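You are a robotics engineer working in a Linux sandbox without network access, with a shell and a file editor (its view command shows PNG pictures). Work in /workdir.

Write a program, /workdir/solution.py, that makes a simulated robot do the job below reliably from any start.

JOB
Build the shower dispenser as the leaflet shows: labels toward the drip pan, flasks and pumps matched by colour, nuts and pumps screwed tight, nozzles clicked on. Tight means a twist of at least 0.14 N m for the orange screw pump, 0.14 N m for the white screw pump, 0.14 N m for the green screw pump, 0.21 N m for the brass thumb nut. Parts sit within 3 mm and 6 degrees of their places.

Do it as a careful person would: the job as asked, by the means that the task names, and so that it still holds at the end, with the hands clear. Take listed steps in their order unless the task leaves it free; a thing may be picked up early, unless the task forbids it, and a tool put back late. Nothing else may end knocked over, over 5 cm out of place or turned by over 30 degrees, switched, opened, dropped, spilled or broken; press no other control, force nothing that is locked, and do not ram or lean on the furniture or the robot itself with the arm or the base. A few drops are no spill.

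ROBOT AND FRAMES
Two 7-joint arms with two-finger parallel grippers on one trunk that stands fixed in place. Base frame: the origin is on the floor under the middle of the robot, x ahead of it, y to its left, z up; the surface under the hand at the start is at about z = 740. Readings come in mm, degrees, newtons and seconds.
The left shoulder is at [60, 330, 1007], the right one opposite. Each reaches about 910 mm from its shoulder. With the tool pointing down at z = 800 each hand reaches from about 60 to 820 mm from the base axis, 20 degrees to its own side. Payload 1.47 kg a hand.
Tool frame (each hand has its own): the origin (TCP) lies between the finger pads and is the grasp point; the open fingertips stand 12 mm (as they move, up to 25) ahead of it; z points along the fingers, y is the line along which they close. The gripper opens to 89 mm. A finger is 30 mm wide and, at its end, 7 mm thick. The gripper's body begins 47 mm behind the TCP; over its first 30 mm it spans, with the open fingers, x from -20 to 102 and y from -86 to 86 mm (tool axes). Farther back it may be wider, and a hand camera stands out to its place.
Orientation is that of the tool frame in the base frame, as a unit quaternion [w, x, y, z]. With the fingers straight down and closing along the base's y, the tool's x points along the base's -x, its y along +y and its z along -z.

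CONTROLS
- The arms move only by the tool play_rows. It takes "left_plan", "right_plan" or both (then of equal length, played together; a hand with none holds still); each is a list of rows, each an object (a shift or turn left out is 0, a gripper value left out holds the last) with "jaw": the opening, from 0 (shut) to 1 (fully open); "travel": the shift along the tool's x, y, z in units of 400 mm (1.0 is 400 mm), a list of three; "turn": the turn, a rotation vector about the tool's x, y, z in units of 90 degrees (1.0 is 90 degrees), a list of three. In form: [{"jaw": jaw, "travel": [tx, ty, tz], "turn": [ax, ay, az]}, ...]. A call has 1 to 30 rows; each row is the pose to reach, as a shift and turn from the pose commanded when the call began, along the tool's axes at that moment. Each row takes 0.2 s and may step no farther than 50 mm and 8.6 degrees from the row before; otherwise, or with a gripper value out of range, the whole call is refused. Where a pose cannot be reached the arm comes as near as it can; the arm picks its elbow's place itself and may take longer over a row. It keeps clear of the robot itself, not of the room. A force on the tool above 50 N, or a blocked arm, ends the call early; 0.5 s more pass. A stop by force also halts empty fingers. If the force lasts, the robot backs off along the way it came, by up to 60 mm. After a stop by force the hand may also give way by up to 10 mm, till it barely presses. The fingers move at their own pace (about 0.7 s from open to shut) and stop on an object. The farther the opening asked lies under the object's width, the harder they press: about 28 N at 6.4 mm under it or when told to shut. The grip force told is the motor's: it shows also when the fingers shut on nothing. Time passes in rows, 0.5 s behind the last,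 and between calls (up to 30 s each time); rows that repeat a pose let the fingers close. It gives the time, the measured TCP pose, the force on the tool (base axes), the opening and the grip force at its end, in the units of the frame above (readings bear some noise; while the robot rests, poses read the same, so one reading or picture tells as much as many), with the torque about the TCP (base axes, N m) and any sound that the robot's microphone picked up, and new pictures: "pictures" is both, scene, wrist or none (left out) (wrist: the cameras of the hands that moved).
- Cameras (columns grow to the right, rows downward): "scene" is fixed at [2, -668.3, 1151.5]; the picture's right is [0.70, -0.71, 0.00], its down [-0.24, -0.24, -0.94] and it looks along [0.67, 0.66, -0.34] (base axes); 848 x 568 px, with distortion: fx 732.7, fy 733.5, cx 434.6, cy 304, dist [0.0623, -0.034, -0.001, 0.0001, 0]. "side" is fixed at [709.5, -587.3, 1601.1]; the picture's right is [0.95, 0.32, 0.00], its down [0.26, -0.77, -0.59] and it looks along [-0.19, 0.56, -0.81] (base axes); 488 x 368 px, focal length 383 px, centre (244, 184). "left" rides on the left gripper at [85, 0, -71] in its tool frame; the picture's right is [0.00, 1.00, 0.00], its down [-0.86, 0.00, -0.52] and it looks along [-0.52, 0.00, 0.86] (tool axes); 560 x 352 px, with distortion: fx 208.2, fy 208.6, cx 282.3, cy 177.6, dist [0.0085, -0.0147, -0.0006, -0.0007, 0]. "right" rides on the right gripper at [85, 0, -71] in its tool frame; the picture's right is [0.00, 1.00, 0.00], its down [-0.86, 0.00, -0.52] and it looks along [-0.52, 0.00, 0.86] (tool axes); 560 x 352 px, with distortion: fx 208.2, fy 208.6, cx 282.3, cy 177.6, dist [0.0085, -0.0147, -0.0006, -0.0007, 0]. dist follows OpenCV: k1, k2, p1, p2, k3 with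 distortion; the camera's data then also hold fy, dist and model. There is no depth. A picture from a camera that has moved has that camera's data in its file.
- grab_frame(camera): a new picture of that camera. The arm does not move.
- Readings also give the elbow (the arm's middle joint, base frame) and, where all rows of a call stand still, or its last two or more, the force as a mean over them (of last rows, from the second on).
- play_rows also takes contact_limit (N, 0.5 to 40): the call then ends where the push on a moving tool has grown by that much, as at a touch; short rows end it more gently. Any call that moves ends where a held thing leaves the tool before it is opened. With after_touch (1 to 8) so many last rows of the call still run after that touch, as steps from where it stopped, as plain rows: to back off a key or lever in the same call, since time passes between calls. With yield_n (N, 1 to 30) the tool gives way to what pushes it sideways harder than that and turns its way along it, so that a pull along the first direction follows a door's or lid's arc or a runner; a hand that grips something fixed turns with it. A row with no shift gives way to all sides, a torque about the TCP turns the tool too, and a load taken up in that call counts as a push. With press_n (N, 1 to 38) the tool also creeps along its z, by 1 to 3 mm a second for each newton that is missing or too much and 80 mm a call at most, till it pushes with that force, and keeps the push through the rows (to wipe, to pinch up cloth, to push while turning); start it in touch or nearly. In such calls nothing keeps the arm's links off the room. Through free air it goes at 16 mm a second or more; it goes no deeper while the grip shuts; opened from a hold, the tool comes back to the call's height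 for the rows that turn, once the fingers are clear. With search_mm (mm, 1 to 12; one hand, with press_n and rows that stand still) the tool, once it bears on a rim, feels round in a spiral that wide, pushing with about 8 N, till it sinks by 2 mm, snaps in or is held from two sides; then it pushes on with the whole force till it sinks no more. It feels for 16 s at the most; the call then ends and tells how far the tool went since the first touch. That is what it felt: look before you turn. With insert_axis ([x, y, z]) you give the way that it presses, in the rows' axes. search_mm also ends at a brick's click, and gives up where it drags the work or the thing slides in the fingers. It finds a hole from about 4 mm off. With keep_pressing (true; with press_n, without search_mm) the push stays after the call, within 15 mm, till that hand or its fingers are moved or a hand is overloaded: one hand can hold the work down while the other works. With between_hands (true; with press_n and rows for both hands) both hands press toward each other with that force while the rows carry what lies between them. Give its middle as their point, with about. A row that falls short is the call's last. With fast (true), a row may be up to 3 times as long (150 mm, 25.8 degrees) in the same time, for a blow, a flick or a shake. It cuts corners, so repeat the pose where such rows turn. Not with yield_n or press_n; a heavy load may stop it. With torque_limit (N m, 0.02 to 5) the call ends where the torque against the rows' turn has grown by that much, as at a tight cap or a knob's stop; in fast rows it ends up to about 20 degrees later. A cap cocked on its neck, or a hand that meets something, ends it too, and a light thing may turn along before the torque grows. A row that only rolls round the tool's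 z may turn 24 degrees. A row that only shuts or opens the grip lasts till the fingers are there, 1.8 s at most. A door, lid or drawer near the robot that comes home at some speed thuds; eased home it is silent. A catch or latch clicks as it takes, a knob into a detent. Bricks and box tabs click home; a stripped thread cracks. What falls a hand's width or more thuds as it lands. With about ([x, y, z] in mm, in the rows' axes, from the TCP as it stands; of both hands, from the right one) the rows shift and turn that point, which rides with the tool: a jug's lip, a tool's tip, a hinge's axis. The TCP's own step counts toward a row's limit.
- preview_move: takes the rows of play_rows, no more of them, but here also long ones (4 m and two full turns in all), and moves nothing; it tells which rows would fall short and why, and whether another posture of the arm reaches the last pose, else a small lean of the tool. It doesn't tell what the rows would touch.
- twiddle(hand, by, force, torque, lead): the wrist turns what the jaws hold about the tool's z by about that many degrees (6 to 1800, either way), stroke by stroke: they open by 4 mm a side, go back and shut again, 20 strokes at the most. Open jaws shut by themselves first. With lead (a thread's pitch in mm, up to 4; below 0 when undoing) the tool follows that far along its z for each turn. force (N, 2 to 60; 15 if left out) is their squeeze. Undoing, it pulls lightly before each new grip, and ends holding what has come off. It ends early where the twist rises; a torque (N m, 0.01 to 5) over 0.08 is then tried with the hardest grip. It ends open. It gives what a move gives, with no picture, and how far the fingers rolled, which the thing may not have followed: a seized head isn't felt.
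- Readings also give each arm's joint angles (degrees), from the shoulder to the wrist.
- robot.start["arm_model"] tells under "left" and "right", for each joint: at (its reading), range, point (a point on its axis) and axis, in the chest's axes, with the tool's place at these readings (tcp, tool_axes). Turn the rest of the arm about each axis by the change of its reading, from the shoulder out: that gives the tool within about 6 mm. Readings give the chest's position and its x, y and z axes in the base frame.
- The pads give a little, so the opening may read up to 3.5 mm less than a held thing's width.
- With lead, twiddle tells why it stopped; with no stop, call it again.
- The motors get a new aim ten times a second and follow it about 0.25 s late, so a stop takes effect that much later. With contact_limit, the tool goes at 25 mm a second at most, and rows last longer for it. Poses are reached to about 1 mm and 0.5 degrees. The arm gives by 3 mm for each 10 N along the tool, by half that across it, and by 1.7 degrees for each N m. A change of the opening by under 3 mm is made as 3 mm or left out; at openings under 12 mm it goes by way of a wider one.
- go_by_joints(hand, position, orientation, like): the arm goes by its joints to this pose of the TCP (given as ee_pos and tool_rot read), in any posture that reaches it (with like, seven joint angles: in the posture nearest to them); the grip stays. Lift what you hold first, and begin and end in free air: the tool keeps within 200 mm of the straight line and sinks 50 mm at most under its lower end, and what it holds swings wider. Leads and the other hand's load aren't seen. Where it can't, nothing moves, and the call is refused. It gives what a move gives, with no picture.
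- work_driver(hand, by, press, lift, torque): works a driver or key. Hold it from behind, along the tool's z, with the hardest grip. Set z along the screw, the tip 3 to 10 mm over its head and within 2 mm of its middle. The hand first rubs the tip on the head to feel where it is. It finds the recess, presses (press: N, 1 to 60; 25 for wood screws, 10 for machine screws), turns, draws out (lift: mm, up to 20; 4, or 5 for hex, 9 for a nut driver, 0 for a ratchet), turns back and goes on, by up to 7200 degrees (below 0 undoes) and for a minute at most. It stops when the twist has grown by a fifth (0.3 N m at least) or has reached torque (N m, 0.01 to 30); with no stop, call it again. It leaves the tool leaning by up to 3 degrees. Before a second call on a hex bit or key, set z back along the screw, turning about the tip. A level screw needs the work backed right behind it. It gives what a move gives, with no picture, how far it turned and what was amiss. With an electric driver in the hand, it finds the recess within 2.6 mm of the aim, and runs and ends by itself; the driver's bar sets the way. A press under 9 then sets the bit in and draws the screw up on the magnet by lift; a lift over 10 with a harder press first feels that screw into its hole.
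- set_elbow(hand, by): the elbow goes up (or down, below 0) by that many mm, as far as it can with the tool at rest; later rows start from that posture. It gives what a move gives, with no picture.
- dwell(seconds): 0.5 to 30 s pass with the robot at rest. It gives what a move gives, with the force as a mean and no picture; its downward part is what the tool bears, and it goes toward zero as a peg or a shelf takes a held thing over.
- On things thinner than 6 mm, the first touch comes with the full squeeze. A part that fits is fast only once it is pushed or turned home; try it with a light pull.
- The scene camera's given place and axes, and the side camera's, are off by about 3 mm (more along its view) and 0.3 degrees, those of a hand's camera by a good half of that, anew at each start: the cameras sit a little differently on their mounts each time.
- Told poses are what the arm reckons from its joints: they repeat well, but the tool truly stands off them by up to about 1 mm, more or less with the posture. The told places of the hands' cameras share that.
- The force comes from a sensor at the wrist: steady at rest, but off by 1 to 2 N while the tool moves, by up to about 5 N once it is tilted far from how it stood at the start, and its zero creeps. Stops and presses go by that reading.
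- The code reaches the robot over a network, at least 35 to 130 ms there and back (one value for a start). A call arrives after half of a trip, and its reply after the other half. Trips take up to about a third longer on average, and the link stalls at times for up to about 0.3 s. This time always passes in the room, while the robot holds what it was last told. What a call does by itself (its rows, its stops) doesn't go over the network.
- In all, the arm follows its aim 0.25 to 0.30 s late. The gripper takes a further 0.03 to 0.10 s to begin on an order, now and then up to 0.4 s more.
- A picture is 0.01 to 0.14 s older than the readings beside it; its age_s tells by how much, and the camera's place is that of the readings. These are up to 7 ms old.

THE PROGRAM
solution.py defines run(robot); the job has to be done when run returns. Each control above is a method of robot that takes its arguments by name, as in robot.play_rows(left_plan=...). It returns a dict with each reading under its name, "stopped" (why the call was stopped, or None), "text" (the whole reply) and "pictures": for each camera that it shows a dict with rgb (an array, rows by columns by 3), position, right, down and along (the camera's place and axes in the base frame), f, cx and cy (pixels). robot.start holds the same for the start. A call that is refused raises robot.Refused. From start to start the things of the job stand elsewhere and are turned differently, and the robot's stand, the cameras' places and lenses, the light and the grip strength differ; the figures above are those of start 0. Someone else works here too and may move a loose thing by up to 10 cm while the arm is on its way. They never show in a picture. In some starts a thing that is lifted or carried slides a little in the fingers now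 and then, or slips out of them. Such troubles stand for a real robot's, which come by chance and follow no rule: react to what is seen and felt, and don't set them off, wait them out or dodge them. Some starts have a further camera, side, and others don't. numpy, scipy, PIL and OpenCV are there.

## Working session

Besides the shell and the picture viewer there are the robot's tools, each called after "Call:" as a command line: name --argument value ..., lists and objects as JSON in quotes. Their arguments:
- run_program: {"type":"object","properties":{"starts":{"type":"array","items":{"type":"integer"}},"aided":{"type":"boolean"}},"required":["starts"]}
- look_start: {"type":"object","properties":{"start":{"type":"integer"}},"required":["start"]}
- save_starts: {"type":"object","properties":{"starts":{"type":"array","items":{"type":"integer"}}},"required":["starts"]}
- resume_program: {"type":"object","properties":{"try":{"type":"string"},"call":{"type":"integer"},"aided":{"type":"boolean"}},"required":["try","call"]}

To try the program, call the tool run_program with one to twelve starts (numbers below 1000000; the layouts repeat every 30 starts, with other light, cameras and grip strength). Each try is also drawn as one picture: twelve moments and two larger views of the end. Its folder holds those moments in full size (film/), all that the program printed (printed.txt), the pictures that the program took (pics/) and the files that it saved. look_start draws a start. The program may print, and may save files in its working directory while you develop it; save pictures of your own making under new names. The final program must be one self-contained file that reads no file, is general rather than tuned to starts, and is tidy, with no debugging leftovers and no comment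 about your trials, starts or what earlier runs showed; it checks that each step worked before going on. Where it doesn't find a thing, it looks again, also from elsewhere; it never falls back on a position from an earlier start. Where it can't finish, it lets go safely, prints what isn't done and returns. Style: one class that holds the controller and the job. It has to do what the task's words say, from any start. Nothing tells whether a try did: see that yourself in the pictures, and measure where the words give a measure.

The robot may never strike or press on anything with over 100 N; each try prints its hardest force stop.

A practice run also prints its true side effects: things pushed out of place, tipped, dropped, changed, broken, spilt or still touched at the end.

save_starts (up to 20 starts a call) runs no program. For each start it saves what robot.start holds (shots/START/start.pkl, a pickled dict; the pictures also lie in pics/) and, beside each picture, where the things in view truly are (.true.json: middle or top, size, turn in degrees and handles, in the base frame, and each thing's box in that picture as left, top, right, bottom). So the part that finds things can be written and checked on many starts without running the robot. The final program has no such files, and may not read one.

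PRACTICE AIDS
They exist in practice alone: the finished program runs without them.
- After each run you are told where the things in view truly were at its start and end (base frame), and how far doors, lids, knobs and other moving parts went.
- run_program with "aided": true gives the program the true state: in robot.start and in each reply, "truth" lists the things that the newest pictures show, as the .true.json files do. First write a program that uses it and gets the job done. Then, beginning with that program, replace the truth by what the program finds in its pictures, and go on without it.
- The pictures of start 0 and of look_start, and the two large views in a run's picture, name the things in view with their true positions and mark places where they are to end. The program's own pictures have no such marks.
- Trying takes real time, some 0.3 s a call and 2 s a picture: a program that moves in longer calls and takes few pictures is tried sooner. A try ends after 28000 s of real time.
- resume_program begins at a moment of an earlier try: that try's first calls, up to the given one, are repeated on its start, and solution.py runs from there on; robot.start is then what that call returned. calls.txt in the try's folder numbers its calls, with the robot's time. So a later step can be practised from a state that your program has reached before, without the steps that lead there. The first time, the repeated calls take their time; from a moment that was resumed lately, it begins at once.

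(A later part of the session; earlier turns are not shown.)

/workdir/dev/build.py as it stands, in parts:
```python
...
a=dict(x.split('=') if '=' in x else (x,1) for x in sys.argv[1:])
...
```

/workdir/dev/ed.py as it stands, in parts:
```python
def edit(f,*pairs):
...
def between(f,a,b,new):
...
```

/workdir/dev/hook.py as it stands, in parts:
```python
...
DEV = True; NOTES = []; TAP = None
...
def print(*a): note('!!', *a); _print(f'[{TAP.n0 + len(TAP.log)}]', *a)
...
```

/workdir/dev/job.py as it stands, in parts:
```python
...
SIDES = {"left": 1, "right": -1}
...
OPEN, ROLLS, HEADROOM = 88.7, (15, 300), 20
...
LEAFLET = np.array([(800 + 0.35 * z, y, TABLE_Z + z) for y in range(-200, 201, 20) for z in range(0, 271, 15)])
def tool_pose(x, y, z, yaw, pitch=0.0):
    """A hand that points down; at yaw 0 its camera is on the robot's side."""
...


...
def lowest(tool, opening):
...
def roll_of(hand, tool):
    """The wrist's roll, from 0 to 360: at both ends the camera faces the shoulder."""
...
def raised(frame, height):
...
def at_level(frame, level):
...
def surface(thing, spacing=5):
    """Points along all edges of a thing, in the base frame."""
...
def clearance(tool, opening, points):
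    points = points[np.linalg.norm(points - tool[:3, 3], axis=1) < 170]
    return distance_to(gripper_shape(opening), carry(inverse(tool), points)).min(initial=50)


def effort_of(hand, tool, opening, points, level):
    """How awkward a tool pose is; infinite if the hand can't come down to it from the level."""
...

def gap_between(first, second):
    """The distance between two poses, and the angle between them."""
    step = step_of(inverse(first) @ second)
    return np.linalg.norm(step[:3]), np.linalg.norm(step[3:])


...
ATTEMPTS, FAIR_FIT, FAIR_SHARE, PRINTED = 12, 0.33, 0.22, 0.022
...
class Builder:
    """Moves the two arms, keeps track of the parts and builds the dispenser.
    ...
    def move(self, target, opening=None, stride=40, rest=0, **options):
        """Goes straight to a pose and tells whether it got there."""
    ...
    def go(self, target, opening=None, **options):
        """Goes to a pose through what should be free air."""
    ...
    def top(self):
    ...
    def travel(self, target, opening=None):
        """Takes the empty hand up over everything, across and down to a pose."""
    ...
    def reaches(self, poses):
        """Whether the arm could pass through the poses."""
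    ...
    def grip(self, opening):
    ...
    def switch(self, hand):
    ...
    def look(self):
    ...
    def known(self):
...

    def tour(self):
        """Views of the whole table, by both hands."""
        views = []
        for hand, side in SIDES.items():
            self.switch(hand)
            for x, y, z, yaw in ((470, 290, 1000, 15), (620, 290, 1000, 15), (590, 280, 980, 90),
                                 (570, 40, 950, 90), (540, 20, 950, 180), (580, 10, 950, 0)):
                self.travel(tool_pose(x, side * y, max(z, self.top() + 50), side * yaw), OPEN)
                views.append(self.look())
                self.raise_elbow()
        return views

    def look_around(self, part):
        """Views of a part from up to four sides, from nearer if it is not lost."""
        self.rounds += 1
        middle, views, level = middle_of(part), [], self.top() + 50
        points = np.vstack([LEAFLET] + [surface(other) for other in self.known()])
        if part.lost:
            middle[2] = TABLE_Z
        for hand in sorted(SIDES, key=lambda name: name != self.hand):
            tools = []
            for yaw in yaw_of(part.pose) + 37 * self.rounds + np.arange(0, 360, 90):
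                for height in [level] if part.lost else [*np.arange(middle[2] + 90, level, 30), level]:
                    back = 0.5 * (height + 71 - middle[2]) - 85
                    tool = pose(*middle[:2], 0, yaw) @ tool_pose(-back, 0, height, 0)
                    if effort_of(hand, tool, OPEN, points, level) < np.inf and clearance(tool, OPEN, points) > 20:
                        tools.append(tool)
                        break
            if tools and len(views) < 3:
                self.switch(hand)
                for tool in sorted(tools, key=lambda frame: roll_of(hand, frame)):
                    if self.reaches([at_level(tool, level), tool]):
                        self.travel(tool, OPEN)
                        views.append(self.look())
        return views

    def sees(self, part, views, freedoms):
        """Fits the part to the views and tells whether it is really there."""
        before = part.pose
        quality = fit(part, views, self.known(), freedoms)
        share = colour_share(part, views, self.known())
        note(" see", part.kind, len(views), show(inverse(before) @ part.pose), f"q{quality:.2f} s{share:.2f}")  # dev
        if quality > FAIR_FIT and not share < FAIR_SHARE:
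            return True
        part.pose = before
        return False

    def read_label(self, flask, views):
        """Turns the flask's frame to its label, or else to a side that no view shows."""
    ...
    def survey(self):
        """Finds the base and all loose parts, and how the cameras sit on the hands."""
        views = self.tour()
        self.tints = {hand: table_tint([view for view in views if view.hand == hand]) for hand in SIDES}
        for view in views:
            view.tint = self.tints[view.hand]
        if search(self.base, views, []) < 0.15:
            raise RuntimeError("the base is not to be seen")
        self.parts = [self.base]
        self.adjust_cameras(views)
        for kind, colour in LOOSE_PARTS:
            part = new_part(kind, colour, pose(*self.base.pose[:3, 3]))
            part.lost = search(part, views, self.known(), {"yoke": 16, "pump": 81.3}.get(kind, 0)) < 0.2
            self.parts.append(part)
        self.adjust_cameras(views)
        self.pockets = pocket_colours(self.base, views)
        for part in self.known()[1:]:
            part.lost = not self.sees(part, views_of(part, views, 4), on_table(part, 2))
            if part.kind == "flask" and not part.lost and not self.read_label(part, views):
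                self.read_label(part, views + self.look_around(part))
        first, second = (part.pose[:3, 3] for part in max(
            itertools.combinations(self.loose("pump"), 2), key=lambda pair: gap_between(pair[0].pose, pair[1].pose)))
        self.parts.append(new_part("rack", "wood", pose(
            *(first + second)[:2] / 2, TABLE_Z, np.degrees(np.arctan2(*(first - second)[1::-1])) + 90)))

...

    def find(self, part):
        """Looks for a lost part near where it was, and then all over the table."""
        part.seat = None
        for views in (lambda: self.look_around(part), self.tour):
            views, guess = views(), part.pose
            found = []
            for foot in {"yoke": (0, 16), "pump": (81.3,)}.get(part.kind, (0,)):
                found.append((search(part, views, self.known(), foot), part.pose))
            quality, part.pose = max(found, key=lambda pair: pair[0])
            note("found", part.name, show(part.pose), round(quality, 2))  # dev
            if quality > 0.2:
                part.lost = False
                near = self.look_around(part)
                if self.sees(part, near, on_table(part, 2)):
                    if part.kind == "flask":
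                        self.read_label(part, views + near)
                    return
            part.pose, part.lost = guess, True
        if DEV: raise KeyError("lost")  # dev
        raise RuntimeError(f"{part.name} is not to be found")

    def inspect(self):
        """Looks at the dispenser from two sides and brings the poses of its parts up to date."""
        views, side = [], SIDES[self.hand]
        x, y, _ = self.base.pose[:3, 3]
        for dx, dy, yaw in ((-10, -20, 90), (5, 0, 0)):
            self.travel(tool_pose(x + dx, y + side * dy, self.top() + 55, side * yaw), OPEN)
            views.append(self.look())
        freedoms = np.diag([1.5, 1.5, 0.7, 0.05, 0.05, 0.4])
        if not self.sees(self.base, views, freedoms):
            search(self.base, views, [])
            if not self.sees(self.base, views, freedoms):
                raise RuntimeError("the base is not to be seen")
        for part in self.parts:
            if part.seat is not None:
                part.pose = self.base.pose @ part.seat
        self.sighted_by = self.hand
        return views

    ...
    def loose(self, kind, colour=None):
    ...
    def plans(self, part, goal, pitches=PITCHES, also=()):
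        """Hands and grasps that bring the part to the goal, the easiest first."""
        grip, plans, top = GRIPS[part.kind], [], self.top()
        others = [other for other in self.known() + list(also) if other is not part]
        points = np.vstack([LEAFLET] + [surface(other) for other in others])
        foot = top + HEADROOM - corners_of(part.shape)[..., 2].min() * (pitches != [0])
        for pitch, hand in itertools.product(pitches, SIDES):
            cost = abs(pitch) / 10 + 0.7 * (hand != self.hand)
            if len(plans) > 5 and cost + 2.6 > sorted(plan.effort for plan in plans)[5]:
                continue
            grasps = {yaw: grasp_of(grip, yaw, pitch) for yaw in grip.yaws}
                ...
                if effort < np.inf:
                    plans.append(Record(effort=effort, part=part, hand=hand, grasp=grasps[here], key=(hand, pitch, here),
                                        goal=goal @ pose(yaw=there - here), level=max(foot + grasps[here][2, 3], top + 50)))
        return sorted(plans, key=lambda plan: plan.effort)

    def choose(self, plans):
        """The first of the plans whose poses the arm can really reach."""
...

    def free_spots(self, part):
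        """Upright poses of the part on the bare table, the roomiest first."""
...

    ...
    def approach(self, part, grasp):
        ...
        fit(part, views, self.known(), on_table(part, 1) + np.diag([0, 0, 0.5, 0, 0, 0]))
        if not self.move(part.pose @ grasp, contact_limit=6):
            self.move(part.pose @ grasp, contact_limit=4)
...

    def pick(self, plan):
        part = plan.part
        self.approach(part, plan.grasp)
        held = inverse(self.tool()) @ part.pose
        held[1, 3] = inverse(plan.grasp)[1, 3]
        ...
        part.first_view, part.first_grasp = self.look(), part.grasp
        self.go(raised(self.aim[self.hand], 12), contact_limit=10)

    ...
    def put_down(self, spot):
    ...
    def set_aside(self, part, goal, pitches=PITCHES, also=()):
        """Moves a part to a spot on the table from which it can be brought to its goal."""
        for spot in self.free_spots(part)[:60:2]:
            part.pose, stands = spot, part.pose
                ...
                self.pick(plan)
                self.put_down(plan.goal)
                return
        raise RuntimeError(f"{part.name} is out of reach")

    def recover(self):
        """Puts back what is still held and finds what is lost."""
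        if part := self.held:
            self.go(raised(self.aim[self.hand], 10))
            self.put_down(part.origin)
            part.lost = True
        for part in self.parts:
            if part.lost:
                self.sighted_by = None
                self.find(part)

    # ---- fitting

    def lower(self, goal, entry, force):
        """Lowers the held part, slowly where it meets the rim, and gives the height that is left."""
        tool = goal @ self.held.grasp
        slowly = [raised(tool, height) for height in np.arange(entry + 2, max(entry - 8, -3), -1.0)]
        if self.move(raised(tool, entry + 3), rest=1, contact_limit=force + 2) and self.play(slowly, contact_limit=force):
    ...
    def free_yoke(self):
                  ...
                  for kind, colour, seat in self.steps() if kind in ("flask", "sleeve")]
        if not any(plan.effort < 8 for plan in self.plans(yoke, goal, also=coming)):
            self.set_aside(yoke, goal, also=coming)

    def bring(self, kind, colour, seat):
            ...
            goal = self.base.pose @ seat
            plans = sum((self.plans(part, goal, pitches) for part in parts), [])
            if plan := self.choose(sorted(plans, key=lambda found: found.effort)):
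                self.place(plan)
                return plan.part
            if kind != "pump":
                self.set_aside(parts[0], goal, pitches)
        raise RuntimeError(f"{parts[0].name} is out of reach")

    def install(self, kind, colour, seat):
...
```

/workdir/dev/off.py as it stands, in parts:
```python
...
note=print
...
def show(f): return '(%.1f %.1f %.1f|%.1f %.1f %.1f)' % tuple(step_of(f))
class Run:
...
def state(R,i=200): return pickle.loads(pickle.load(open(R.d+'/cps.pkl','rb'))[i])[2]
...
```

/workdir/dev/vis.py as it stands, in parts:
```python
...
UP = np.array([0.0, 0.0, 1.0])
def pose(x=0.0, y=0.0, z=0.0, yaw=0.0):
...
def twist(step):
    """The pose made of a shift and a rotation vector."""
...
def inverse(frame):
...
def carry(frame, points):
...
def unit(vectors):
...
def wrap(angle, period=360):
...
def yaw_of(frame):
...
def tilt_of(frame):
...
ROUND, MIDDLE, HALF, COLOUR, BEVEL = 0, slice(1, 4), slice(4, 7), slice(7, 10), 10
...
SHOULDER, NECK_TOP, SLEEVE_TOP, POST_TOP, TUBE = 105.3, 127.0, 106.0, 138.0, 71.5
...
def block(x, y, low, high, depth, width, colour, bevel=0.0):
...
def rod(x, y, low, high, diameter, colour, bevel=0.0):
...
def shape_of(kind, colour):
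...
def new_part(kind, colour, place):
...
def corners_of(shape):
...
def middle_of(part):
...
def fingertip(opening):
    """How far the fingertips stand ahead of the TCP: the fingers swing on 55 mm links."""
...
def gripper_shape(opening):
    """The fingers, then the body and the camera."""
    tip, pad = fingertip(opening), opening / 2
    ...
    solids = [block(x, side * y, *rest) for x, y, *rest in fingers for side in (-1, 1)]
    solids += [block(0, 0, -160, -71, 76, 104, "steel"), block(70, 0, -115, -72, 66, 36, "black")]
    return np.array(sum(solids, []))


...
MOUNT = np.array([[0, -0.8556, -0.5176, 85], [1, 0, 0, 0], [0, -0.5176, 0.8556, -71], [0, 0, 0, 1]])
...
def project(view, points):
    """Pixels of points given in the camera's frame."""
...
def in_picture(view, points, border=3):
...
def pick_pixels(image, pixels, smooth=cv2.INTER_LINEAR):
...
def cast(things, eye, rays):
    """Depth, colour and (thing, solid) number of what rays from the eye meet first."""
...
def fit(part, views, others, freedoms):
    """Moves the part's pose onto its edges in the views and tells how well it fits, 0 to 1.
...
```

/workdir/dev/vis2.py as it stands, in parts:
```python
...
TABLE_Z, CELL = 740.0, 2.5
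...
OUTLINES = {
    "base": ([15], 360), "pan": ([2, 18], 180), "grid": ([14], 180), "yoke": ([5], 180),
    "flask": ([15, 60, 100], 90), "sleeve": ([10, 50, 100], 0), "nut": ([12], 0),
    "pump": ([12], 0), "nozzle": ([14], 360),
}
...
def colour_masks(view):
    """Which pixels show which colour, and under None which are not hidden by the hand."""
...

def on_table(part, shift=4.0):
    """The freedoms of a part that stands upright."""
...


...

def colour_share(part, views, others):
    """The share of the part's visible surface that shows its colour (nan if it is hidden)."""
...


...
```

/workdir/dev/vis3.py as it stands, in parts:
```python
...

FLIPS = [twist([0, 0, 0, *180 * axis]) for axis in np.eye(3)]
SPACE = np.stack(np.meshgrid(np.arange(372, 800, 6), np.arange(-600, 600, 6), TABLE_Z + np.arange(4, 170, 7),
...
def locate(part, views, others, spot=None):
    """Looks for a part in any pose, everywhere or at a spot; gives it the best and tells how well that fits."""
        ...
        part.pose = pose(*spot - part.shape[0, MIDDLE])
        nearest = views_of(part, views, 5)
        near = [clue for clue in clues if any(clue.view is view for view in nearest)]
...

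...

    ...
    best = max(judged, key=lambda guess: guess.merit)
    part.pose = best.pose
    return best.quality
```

View /workdir/v/a.png

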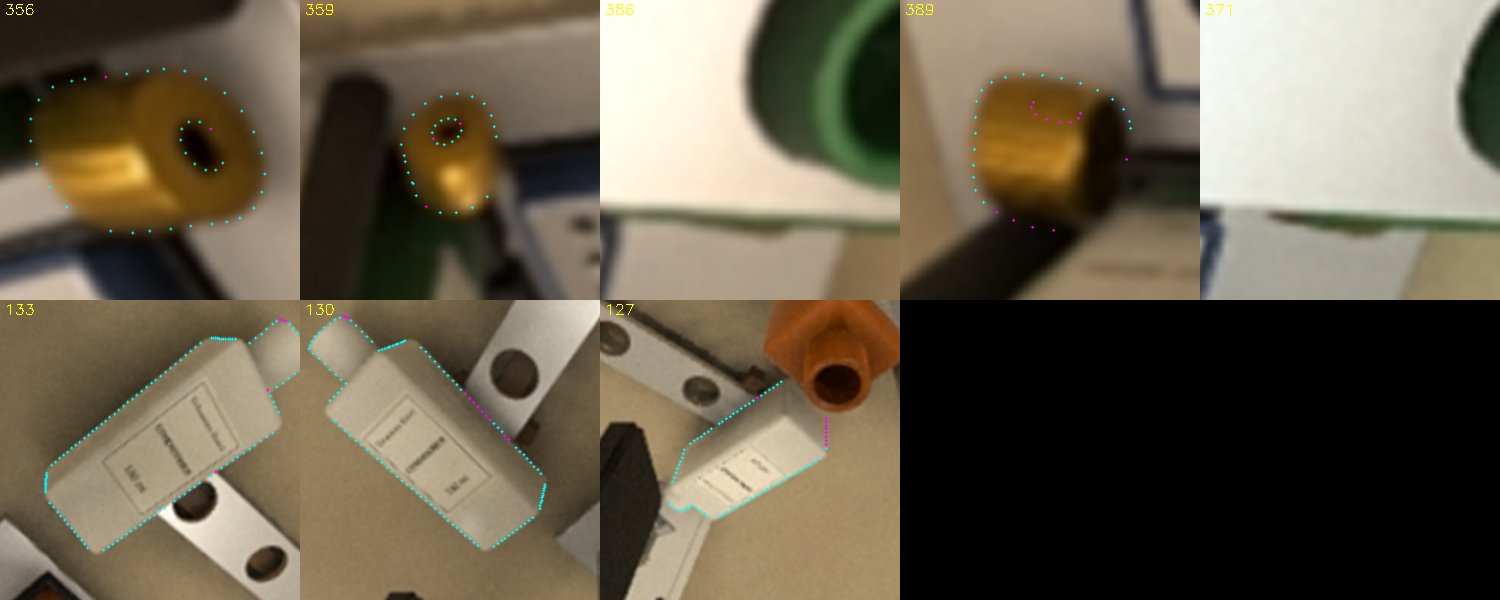

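```bash
cd /workdir && cat > dev/e1.py <<'E'
exec(open('dev/ed.py').read())
edit('vis.py','''    """The fingers, then the body and the camera."""''','''    """The fingers, then the body, the camera and the wrist."""''',
'''block(70, 0, -115, -72, 66, 36, "black")]''','''block(70, 0, -115, -72, 66, 36, "black"),
               rod(0, 0, -215, -160, 96, "white"), rod(0, 0, -300, -215, 170, "white")]''')
between('vis2.py','def on_table','def colour_share','''def on_table(part, shift=4.0, rise=0.0):
    """The freedoms of a part that may only have been pushed about."""
    axes, middle = part.pose[:3, :3], part.shape[0, MIDDLE]
    length = np.linalg.norm((corners_of(part.shape) - middle) @ axes[:2].T, axis=-1).max()
    turn = axes[2] * min(12, 70 * shift / length) * (OUTLINES[part.kind][1] > 0 or abs(axes[2, 2]) < 0.98)
    return np.vstack([np.c_[axes * [[shift], [shift], [rise]], np.zeros((3, 3))],
                      np.r_[np.radians(np.cross(middle, turn)), turn]])


def hidden_share(part, eye, others):
    """How much of a part other things hide from an eye."""
    rays = carry(part.pose, 0.6 * corners_of(part.shape[:1])[0] + 0.4 * part.shape[0, MIDDLE]) - eye
    depth = cast([other for other in others if other is not part], eye, unit(rays))[0]
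    return np.mean(depth < np.linalg.norm(rays, axis=1) - 3)


def views_of(part, views, count, others=()):
    """The views that show the part best."""
    def distance(view):
        camera = view.tool @ view.mount
        middle = carry(inverse(camera), middle_of(part))
        if not in_picture(view, middle, 12):
            return np.inf
        free = pick_pixels(colour_masks(view)[None], project(view, middle)[None, None]).item()
        return np.linalg.norm(middle) + 300 * (1 - free) + 400 * hidden_share(part, camera[:3, 3], others)
    return [view for view in sorted(views, key=distance)[:count] if distance(view) < np.inf]


''')
edit('vis3.py','views_of(part, views, 5)','views_of(part, views, 5, others)',
'''    part.pose = best.pose
    return best.quality
''','''    part.pose = best.pose
    if part.kind in REVERSIBLE and tilt_of(part.pose) > 90:
        part.pose = part.pose @ middle @ FLIPS[0] @ inverse(middle)
    upright = pose(*middle_of(part), yaw_of(part.pose)) @ inverse(middle)
    corners = corners_of(part.shape)
    if abs(carry(upright, corners) - carry(part.pose, corners)).max() < 3:
        part.pose = upright
        if abs(upright[2, 3] - TABLE_Z) < 3:
            part.pose[2, 3] = TABLE_Z
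        fit(part, views_of(part, views, 4, others), others, on_table(part, 1))
    return best.quality
''','FLIPS = [','REVERSIBLE = ("sleeve", "yoke")\nFLIPS = [')

edit('job.py','points[np.linalg.norm(points - tool[:3, 3], axis=1) < 170]','points[np.linalg.norm(points - carry(tool, [20, 0, -100]), axis=1) < 200]',
'''def gap_between''','''def pinches(part):
    """Where the pads can hold a part: a middle, the closing line, the line along which they may lie,
    the width and half the length."""
    x, y, z = np.eye(3)
    middle, half = part.shape[0, MIDDLE], part.shape[0, HALF]
    if part.kind in ("pan", "grid"):
        half = np.r_[half[:2], {"pan": 9.75, "grid": 7.35}[part.kind]]
        middle = half * z
    if not part.shape[0, ROUND]:
        long = half.argmax()
        found = [(middle, np.eye(3)[axis], np.eye(3)[long], 2 * half[axis], half[long]) for axis in range(3) if axis != long]
        return found + [(24 * z, x, y, 5.5, 12)] * (part.kind == "grid")
    up = part.pose[2, :3]
    turns = np.degrees(np.arctan2(up[1], up[0])) + (np.arange(0, 180, 30) if abs(up[2]) > 0.8 else np.array([0, -15, 15]))
    found = [(middle, carry(pose(yaw=turn), y), z, 2 * half[0], half[2]) for turn in turns]
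    if part.kind in ("nut", "nozzle"):
        found.append((middle, z, found[0][1], 2 * half[2], 8))
    if part.kind == "nozzle":
        found += [(carry(pose(z=14, yaw=turn), -14.5 * x), carry(pose(yaw=turn), x), z, 51.3, 3.5) for turn in (-5, 5)]
    return found


def grasps_from_above(part, points):
    """Grasps of a part in any pose, each as deep as the table and the points around allow."""
    for middle, across, along, width, length in pinches(part):
        across, along = part.pose[:3, :3] @ across, part.pose[:3, :3] @ along
        if abs(across[2]) > 0.55:
            continue
        middle, down = carry(part.pose, middle), unit(across * across[2] - UP)
        line = middle + np.arange(0.5 - length, length, 1.0)[:, None] * along
        offsets = np.linspace(-1, 1, 5) * np.clip(0.7 * length, 7, 45)
        for side, pitch, offset in itertools.product((1, -1), range(-60, 61, 10), offsets):
            frame = pose(*middle + offset * along)
            frame[:3, :3] = np.c_[np.cross(side * across, down), side * across, down]
            frame = frame @ twist([0, 0, 0, 0, pitch, 0])
            x, _, z = carry(inverse(frame), line).T
            for depth in (15, 11, 8, 6, 4, 2, 0, -2):
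                tool = frame @ pose(z=depth - fingertip(width))
                bite = np.sum((abs(x) < 14) & (z < depth - 0.5) & (z > depth - 28))
                if bite >= 4 and lowest(tool, width) > TABLE_Z + 1 and clearance(tool, width + 10, points) > 2:
                    yield Record(grasp=inverse(part.pose) @ tool, width=width,
                                 effort=12 / bite + abs(offset) / 40 + abs(pitch) / 40 + 3 * abs(across[2]))
                    break


def ways_to_lay(part, hold):
    """Poses in which a held part can be let go on the table, and how far each is from standing well."""
    held, points = inverse(hold.grasp), surface(Record(shape=part.shape, pose=np.eye(4)), 8)
    upright = np.degrees(np.arctan2(held[0, 2], -held[2, 2]))
    half = part.shape[0, HALF]
    steady = 0 if part.kind == "pump" else 0.65 * np.degrees(np.arctan2(half[:2].min(), half[2]))
    for pitch in {round(np.clip(wrap(upright + turn), -limit, limit)) for turn in (0, 90, 180, 270) for limit in (40, 50, 60)}:
        tool = tool_pose(0, 0, 0, 0, pitch)
        lies = tool @ held
        tilt, foot = tilt_of(lies), carry(lies, points)[:, 2].min()
        tilt = min(tilt, 180 - tilt) if part.kind in REVERSIBLE else tilt
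        drop = max(0, foot + 1.5 - lowest(tool, hold.width))
        x, y, z = carry(lies, part.shape[0, MIDDLE])
        cost = tilt / 8 if tilt < steady else 14 + (z - foot) / 3 + 8 * (tilt > 125)
        if drop < 8:
            yield cost + drop / 2 + abs(pitch) / 30, pose(-x, -y, TABLE_Z + drop - foot) @ lies


def gap_between''')

between('job.py','    def look_around(','    def sees(','''    def look_around(self, part):
        """Views of a part from four sides, from nearer if it is not lost."""
        self.rounds += 1
        middle, level, options = middle_of(part), self.top() + 50, []
        points = self.obstacles()
        if part.lost:
            middle[2] = TABLE_Z
        heights = [level] if part.lost else [*np.arange(middle[2] + 70, level, 40), level]
        for hand, yaw, height, slope in itertools.product(SIDES, range(0, 360, 30), heights, (0.2, 0.5, 0.85)):
            tool = pose(*middle[:2], 0, yaw + 11 * self.rounds) @ tool_pose(85 - slope * (height + 71 - middle[2]), 0, height, 0)
            if effort_of(hand, tool, OPEN, points[:0], level) < np.inf and clearance(tool, OPEN, points) > 20:
                eye = (tool @ MOUNT)[:3, 3]
                cost = np.linalg.norm(eye - middle) + 120 * (hand != self.hand)
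                cost += 0 if part.lost else 500 * hidden_share(part, eye, self.known())
                options.append(Record(hand=hand, tool=tool, way=unit(eye - middle), cost=cost))
        chosen, views = [], []
        while options and len(chosen) < 4:
            chosen.append(options.pop(np.argmin([option.cost for option in options])))
            for option in options:
                option.cost += 500 * max(0, 1 - np.linalg.norm(option.way - chosen[-1].way) / 0.8) ** 2
        for option in sorted(chosen, key=lambda one: (one.hand != self.hand, roll_of(one.hand, one.tool))):
            self.switch(option.hand)
            if self.reaches([at_level(option.tool, level), option.tool]):
                self.travel(option.tool, OPEN)
                views.append(self.look())
        return views

''')
edit('job.py','''    def tour(self):''','''    def obstacles(self, but=None, also=()):
        return np.vstack([LEAFLET] + [surface(other) for other in self.known() + list(also) if other is not but])

    def tour(self):''',
'''        others = [other for other in self.known() + list(also) if other is not part]
        points = np.vstack([LEAFLET] + [surface(other) for other in others])
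''','''        points = self.obstacles(part, also)
''',
'''plans.append(Record(effort=effort, part=part, hand=hand, grasp=grasps[here], key=(hand, pitch, here),
                                        goal=goal @ pose(yaw=there - here), level=max(foot + grasps[here][2, 3], top + 50)))''',
'''plans.append(Record(effort=effort, part=part, hand=hand, grasp=grasps[here], width=grip.width,
                                        out=UP, key=(hand, pitch, here), goal=goal @ pose(yaw=there - here),
                                        level=max(foot + grasps[here][2, 3], top + 50)))''',
'''        self.parts.append(new_part("rack", "wood", pose(
''','''        yoke = self.loose("yoke")[0]
        if not yoke.lost:
            self.parts.append(new_part("trestle", "wood", at_level(yoke.pose, TABLE_Z)))
        self.parts.append(new_part("rack", "wood", pose(
''',
'self.approach(part, plan.grasp)\n        centre','self.approach(plan)\n        centre',
'''        self.approach(part, plan.grasp)
        held''','''        self.approach(plan)
        held''',
'self.go(raised(self.aim[self.hand], 12), contact_limit=10)','self.go(pose(*25 * plan.out) @ self.aim[self.hand], contact_limit=10)',
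'for spot in self.free_spots(part)[:60:2]:','for spot in self.free_spots(part, pose(z=TABLE_Z), (0, -15, 15))[:90:3]:',
'''                self.put_down(plan.goal)
                return
        raise RuntimeError(f"{part.name} is out of reach")
''','''                self.put_down(plan.goal)
                return True
        return False

    def lay_down(self, part):
        """Takes a part however it lies and puts it on the bare table, upright if the grip allows it."""
        plan = self.choose(self.plans_to_lay(part))
        if not plan:
            raise RuntimeError(f"{part.name} is out of reach")
        note("lay", show(plan.goal), round(tilt_of(plan.goal)), "tilts", round(180 - tilt_of(part.pose @ plan.grasp)), round(180 - tilt_of(plan.goal @ plan.grasp)))  # dev
        self.pick(plan)
        self.put_down(plan.goal)
        part.lost = True
        self.find(part)
''',
'''        if not any(plan.effort < 8 for plan in self.plans(yoke, goal, also=coming)):
''','''        if not yoke.tried and not any(plan.effort < 8 for plan in self.plans(yoke, goal, also=coming)):
''')
between('job.py','    def find(','    def inspect','''    def find(self, part):
        """Looks for a lost part near where it was, else all over the table, and then closely."""
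        part.seat, guess = None, part.pose
        for views in (lambda: self.look_around(part), self.tour):
            views, others = views(), self.known()
            if locate(part, views, others) > 0.2:
                part.lost = False
                near = self.look_around(part)
                quality = locate(part, near, others, middle_of(part))
                note("found", part.name, show(part.pose), round(tilt_of(part.pose)), middle_of(part), round(quality, 2))  # dev
                if quality > FAIR_FIT:
                    if part.kind == "flask" and tilt_of(part.pose) < 1:
                        self.read_label(part, views + near)
                    return
            part.pose, part.lost = guess, True
        if DEV: raise KeyError("lost")  # dev
        raise RuntimeError(f"{part.name} is not to be found")

''')
between('job.py','    def free_spots(','    def pick(','''    def free_spots(self, part, lies, yaws):
        """Poses on the bare table of a part that lies so over the origin, the roomiest first."""
        things = spatial.cKDTree(self.obstacles(part)[:, :2])
        outline = surface(Record(shape=part.shape, pose=lies), 15)
        places = np.array(list(itertools.product(range(420, 640, 15), range(-450, 451, 25), [0])))
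        spots = []
        for yaw in yaws:
            points = (places[:, None] + carry(pose(yaw=yaw), outline))[..., :2]
            room = np.minimum(things.query(points)[0], 1.5 * (points[..., 0] - 380)).min(1)
            merit = room.clip(None, 100) - abs(places[:, 1]) / 20 - places[:, 0] / 20
            spots += [(merit[index], pose(*places[index], yaw) @ lies) for index in np.argsort(-merit)[:90] if room[index] > 10]
        return [spot for _, spot in sorted(spots, key=lambda pair: -pair[0])]

    def holds(self, part):
        """Hands and grasps that can take a part however it lies."""
        points, holds = self.obstacles(), []
        around = points[np.linalg.norm(points - middle_of(part), axis=1) < 350]
        for hold, hand in itertools.product(grasps_from_above(part, around), SIDES):
            tool, level = part.pose @ hold.grasp, self.top() + 70
            key = (hand, *np.round(tool[:3, 2] * 4), *np.round(tool[:3, 3] / 15))
            effort = hold.effort + effort_of(hand, tool, hold.width + 10, around, level) + 2 * part.tried.count(key)
            if effort < np.inf:
                holds.append(Record(effort=effort + 0.5 * (hand != self.hand), part=part, hand=hand, grasp=hold.grasp,
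                                    width=hold.width, out=-tool[:3, 2], key=key, level=level))
        note("holds", len(holds))  # dev
        return holds

    def plans_to_lay(self, part):
        """Plans that put a part on the table: upright, else with its top toward the robot for the next grip."""
        points, plans, kinds = self.obstacles(part), [], []
        options = [(hold.effort + cost, hold, lies) for hold in self.holds(part) for cost, lies in ways_to_lay(part, hold)]
        for cost, hold, lies in sorted(options, key=lambda option: option[0]):
            kind = (hold.hand, *np.round((part.pose @ hold.grasp)[:3, [0, 2]].ravel() * 4), round(tilt_of(lies) / 20))
            if kind in kinds:
                continue
            kinds.append(kind)
            efforts = [(effort_of(hold.hand, spot @ hold.grasp, hold.width + 8, points, hold.level)
                        + 2 * spot[0, 2] + rank / 200, rank, spot)
                       for rank, spot in enumerate(self.free_spots(part, lies, range(0, 360, 30))) if rank % 5 == 0]
            effort, _, spot = min(efforts, default=(np.inf, 0, None))
            if effort < np.inf:
                plans.append(Record(**{**vars(hold), "effort": cost + effort, "goal": spot}))
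            if len(plans) == 16 or len(kinds) == 40:
                break
        return sorted(plans, key=lambda plan: plan.effort)

    def plans_to_turn(self, part, goal):
        """Plans that take a lying pump straight to its goal."""
        points, plans = self.obstacles(part), []
        for hold in self.holds(part):
            if (lean := 180 - tilt_of(hold.grasp)) < 70:
                level = self.top() + HEADROOM + TUBE + hold.grasp[2, 3]
                effort, yaw = min((effort_of(hold.hand, goal @ pose(yaw=yaw) @ hold.grasp, hold.width + 8, points, level), yaw)
                                  for yaw in range(0, 360, 20))
                if effort < np.inf:
                    plans.append(Record(**{**vars(hold), "effort": hold.effort + effort + lean / 20, "goal": goal @ pose(yaw=yaw)}))
        return sorted(plans, key=lambda plan: plan.effort)[::2]

    # ---- handling

    def approach(self, plan):
        """Brings the open fingers round the part, looking at it twice on the way, and shuts them."""
        part, grasp, views = plan.part, plan.grasp, []
        above = surface(part)[:, 2].max() + 15 - lowest(part.pose @ grasp, plan.width)
        back = pose(*plan.out * min(above / plan.out[2], 70))
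        self.travel(at_level(back @ part.pose @ grasp, self.top() + 50), OPEN)
        for shift in (3, 1.2):
            view = self.look()
            if views_of(part, [view], 1) and hidden_share(part, (view.tool @ view.mount)[:3, 3], self.known()) < 0.5:
                views.append(view)
                if not self.sees(part, [view], on_table(part, shift)):
                    part.lost = True
                    raise RuntimeError(f"{part.name} is not where it was")
            if shift == 3:
                self.go(back @ part.pose @ grasp, plan.width + 12, contact_limit=8)
        fit(part, views, self.known(), on_table(part, 1, 0.5))
        if not self.move(part.pose @ grasp, plan.width + 11, contact_limit=6):
            self.move(part.pose @ grasp, contact_limit=4)
        if gap_between(part.pose @ grasp, self.tool())[0] < 3:
            self.grip(0)
        note(" grip", self.width(), show(inverse(part.pose @ grasp) @ self.tool()))  # dev
        if abs(self.width() - plan.width) > 2.5:
            part.lost = True
            self.grip(plan.width + 12)
            self.go(back @ self.aim[self.hand])
            raise RuntimeError(f"{part.name} did not come between the fingers")

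''')
edit('job.py','self.move(part.pose @ grasp, plan.width + 11, contact_limit=6)','self.move(part.pose @ grasp, contact_limit=6)',
'''        """Puts back what is still held and finds what is lost."""''','''        """Puts back what is still held, finds what is lost and stands up what has fallen."""''',
'''                self.find(part)

    # ---- fitting''','''                self.find(part)
        for part in self.parts:
            if part.seat is None and part.kind != "pump" and tilt_of(part.pose) > 1:
                self.lay_down(part)
                if tilt_of(part.pose) > 1:
                    raise RuntimeError(f"{part.name} does not stand yet")

    # ---- fitting''',
'''            plans = sum((self.plans(part, goal, pitches) for part in parts), [])
''','''            plans = sum((self.plans(part, goal, pitches) if tilt_of(part.pose) < 20 else self.plans_to_turn(part, goal)
                         for part in parts), [])
''','''            if kind != "pump":
                self.set_aside(parts[0], goal, pitches)
        raise RuntimeError(f"{parts[0].name} is out of reach")
''','''            if kind == "pump" or not self.set_aside(parts[0], goal, pitches):
                break
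        self.lay_down(parts[0])
        raise RuntimeError(f"{parts[0].name} had to be moved first")
''')
E
python3 dev/e1.py && python3 dev/build.py from=019_start40:200 && cat > dev/sim.py <<'E'
exec(open('dev/off.py').read());exec(open('dev/job.py').read());DEV=False
def builder(R,i=200):
    b=Builder.__new__(Builder);b.__dict__.update(state(R,i))
    for p in b.parts: p.shape=shape_of(p.kind,p.colour)
    return b
E
cat > dev/q.py <<'E'
exec(open('dev/sim.py').read())
_n=note;note=lambda *a:None if a[0][0]==' ' else _n(*a)
for n,a,e in(('019_start40',350,360),('019_start42',125,134)):
    R=Run(n);b=builder(R);V=views(R,a,e);p=[x for x in b.parts if x.lost][0]
    locate(p,V,b.known());p.lost=False;t=time.time();P=b.plans_to_lay(p);print(n,time.time()-t)
    for q in P[:8]: print(' ',round(q.effort,1),q.hand,q.width,(p.pose@q.grasp)[:3,2],round(180-tilt_of(p.pose@q.grasp)),'->',q.goal[:3,3],round(tilt_of(q.goal)),(q.goal@q.grasp)[:3,2])
E
python3 dev/q.py
```

```text
resume /workdir/runs/019_start40 call 391
holds 0
019_start40 15.09448790550232
holds 15
019_start42 9.654581785202026
  26.3 left 44.0 [ 0.17 -0.03 -0.98] 10 -> [600.6  476.32 762.01] 90 [-0.15 -0.09 -0.98]
  26.7 left 44.0 [ 0.    0.01 -1.  ] 0 -> [600.6  476.32 762.01] 90 [-0. -0. -1.]
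  29.4 left 44.0 [ 0.49 -0.11 -0.87] 30 -> [506.32 470.6  762.01] 90 [-0.25 -0.43 -0.87]
  32.7 left 44.0 [ 0.49 -0.11 -0.87] 30 -> [505.93 494.9  761.67] 80 [-0.32 -0.56 -0.77]
  33.4 left 44.0 [ 0.63 -0.14 -0.77] 40 -> [506.32 470.6  762.01] 90 [-0.32 -0.56 -0.77]
  34.5 left 44.0 [ 0.33 -0.07 -0.94] 20 -> [549.74 492.85 760.67] 70 [-0.32 -0.56 -0.77]
  35.7 left 44.0 [ 0.17 -0.03 -0.98] 10 -> [534.49 422.8  759.05] 60 [-0.56 -0.32 -0.77]
  36.7 left 44.0 [ 0.63 -0.14 -0.77] 40 -> [505.93 494.9  761.67] 80 [-0.38 -0.66 -0.64]
```

```bash
cd /workdir && ls dev bak && wc -l dev/*.py
```

```text
bak:
hook.py
job.py
vis.py
vis2.py

dev:
build.py
calls.py
e1.py
ed.py
geo.py
geofit.py
hook.py
io_.py
job.py
job_old.py
lay.py
mont.py
n.sh
off.py
pics.py
q.py
q2.py
sim.py
tsurvey.py
vis.py
vis2.py
vis3.py
x1.py
x2.py
x3.py
xlib.py
    13 dev/build.py
     9 dev/calls.py
   319 dev/e1.py
     9 dev/ed.py
   103 dev/geo.py
    48 dev/geofit.py
    58 dev/hook.py
    29 dev/io_.py
   887 dev/job.py
   428 dev/job_old.py
     9 dev/lay.py
    15 dev/mont.py
    55 dev/off.py
     9 dev/pics.py
     6 dev/q.py
    18 dev/q2.py
     5 dev/sim.py
    22 dev/tsurvey.py
   419 dev/vis.py
   192 dev/vis2.py
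   135 dev/vis3.py
    30 dev/x1.py
    75 dev/x2.py
    16 dev/x3.py
    44 dev/xlib.py
  2953 total
```

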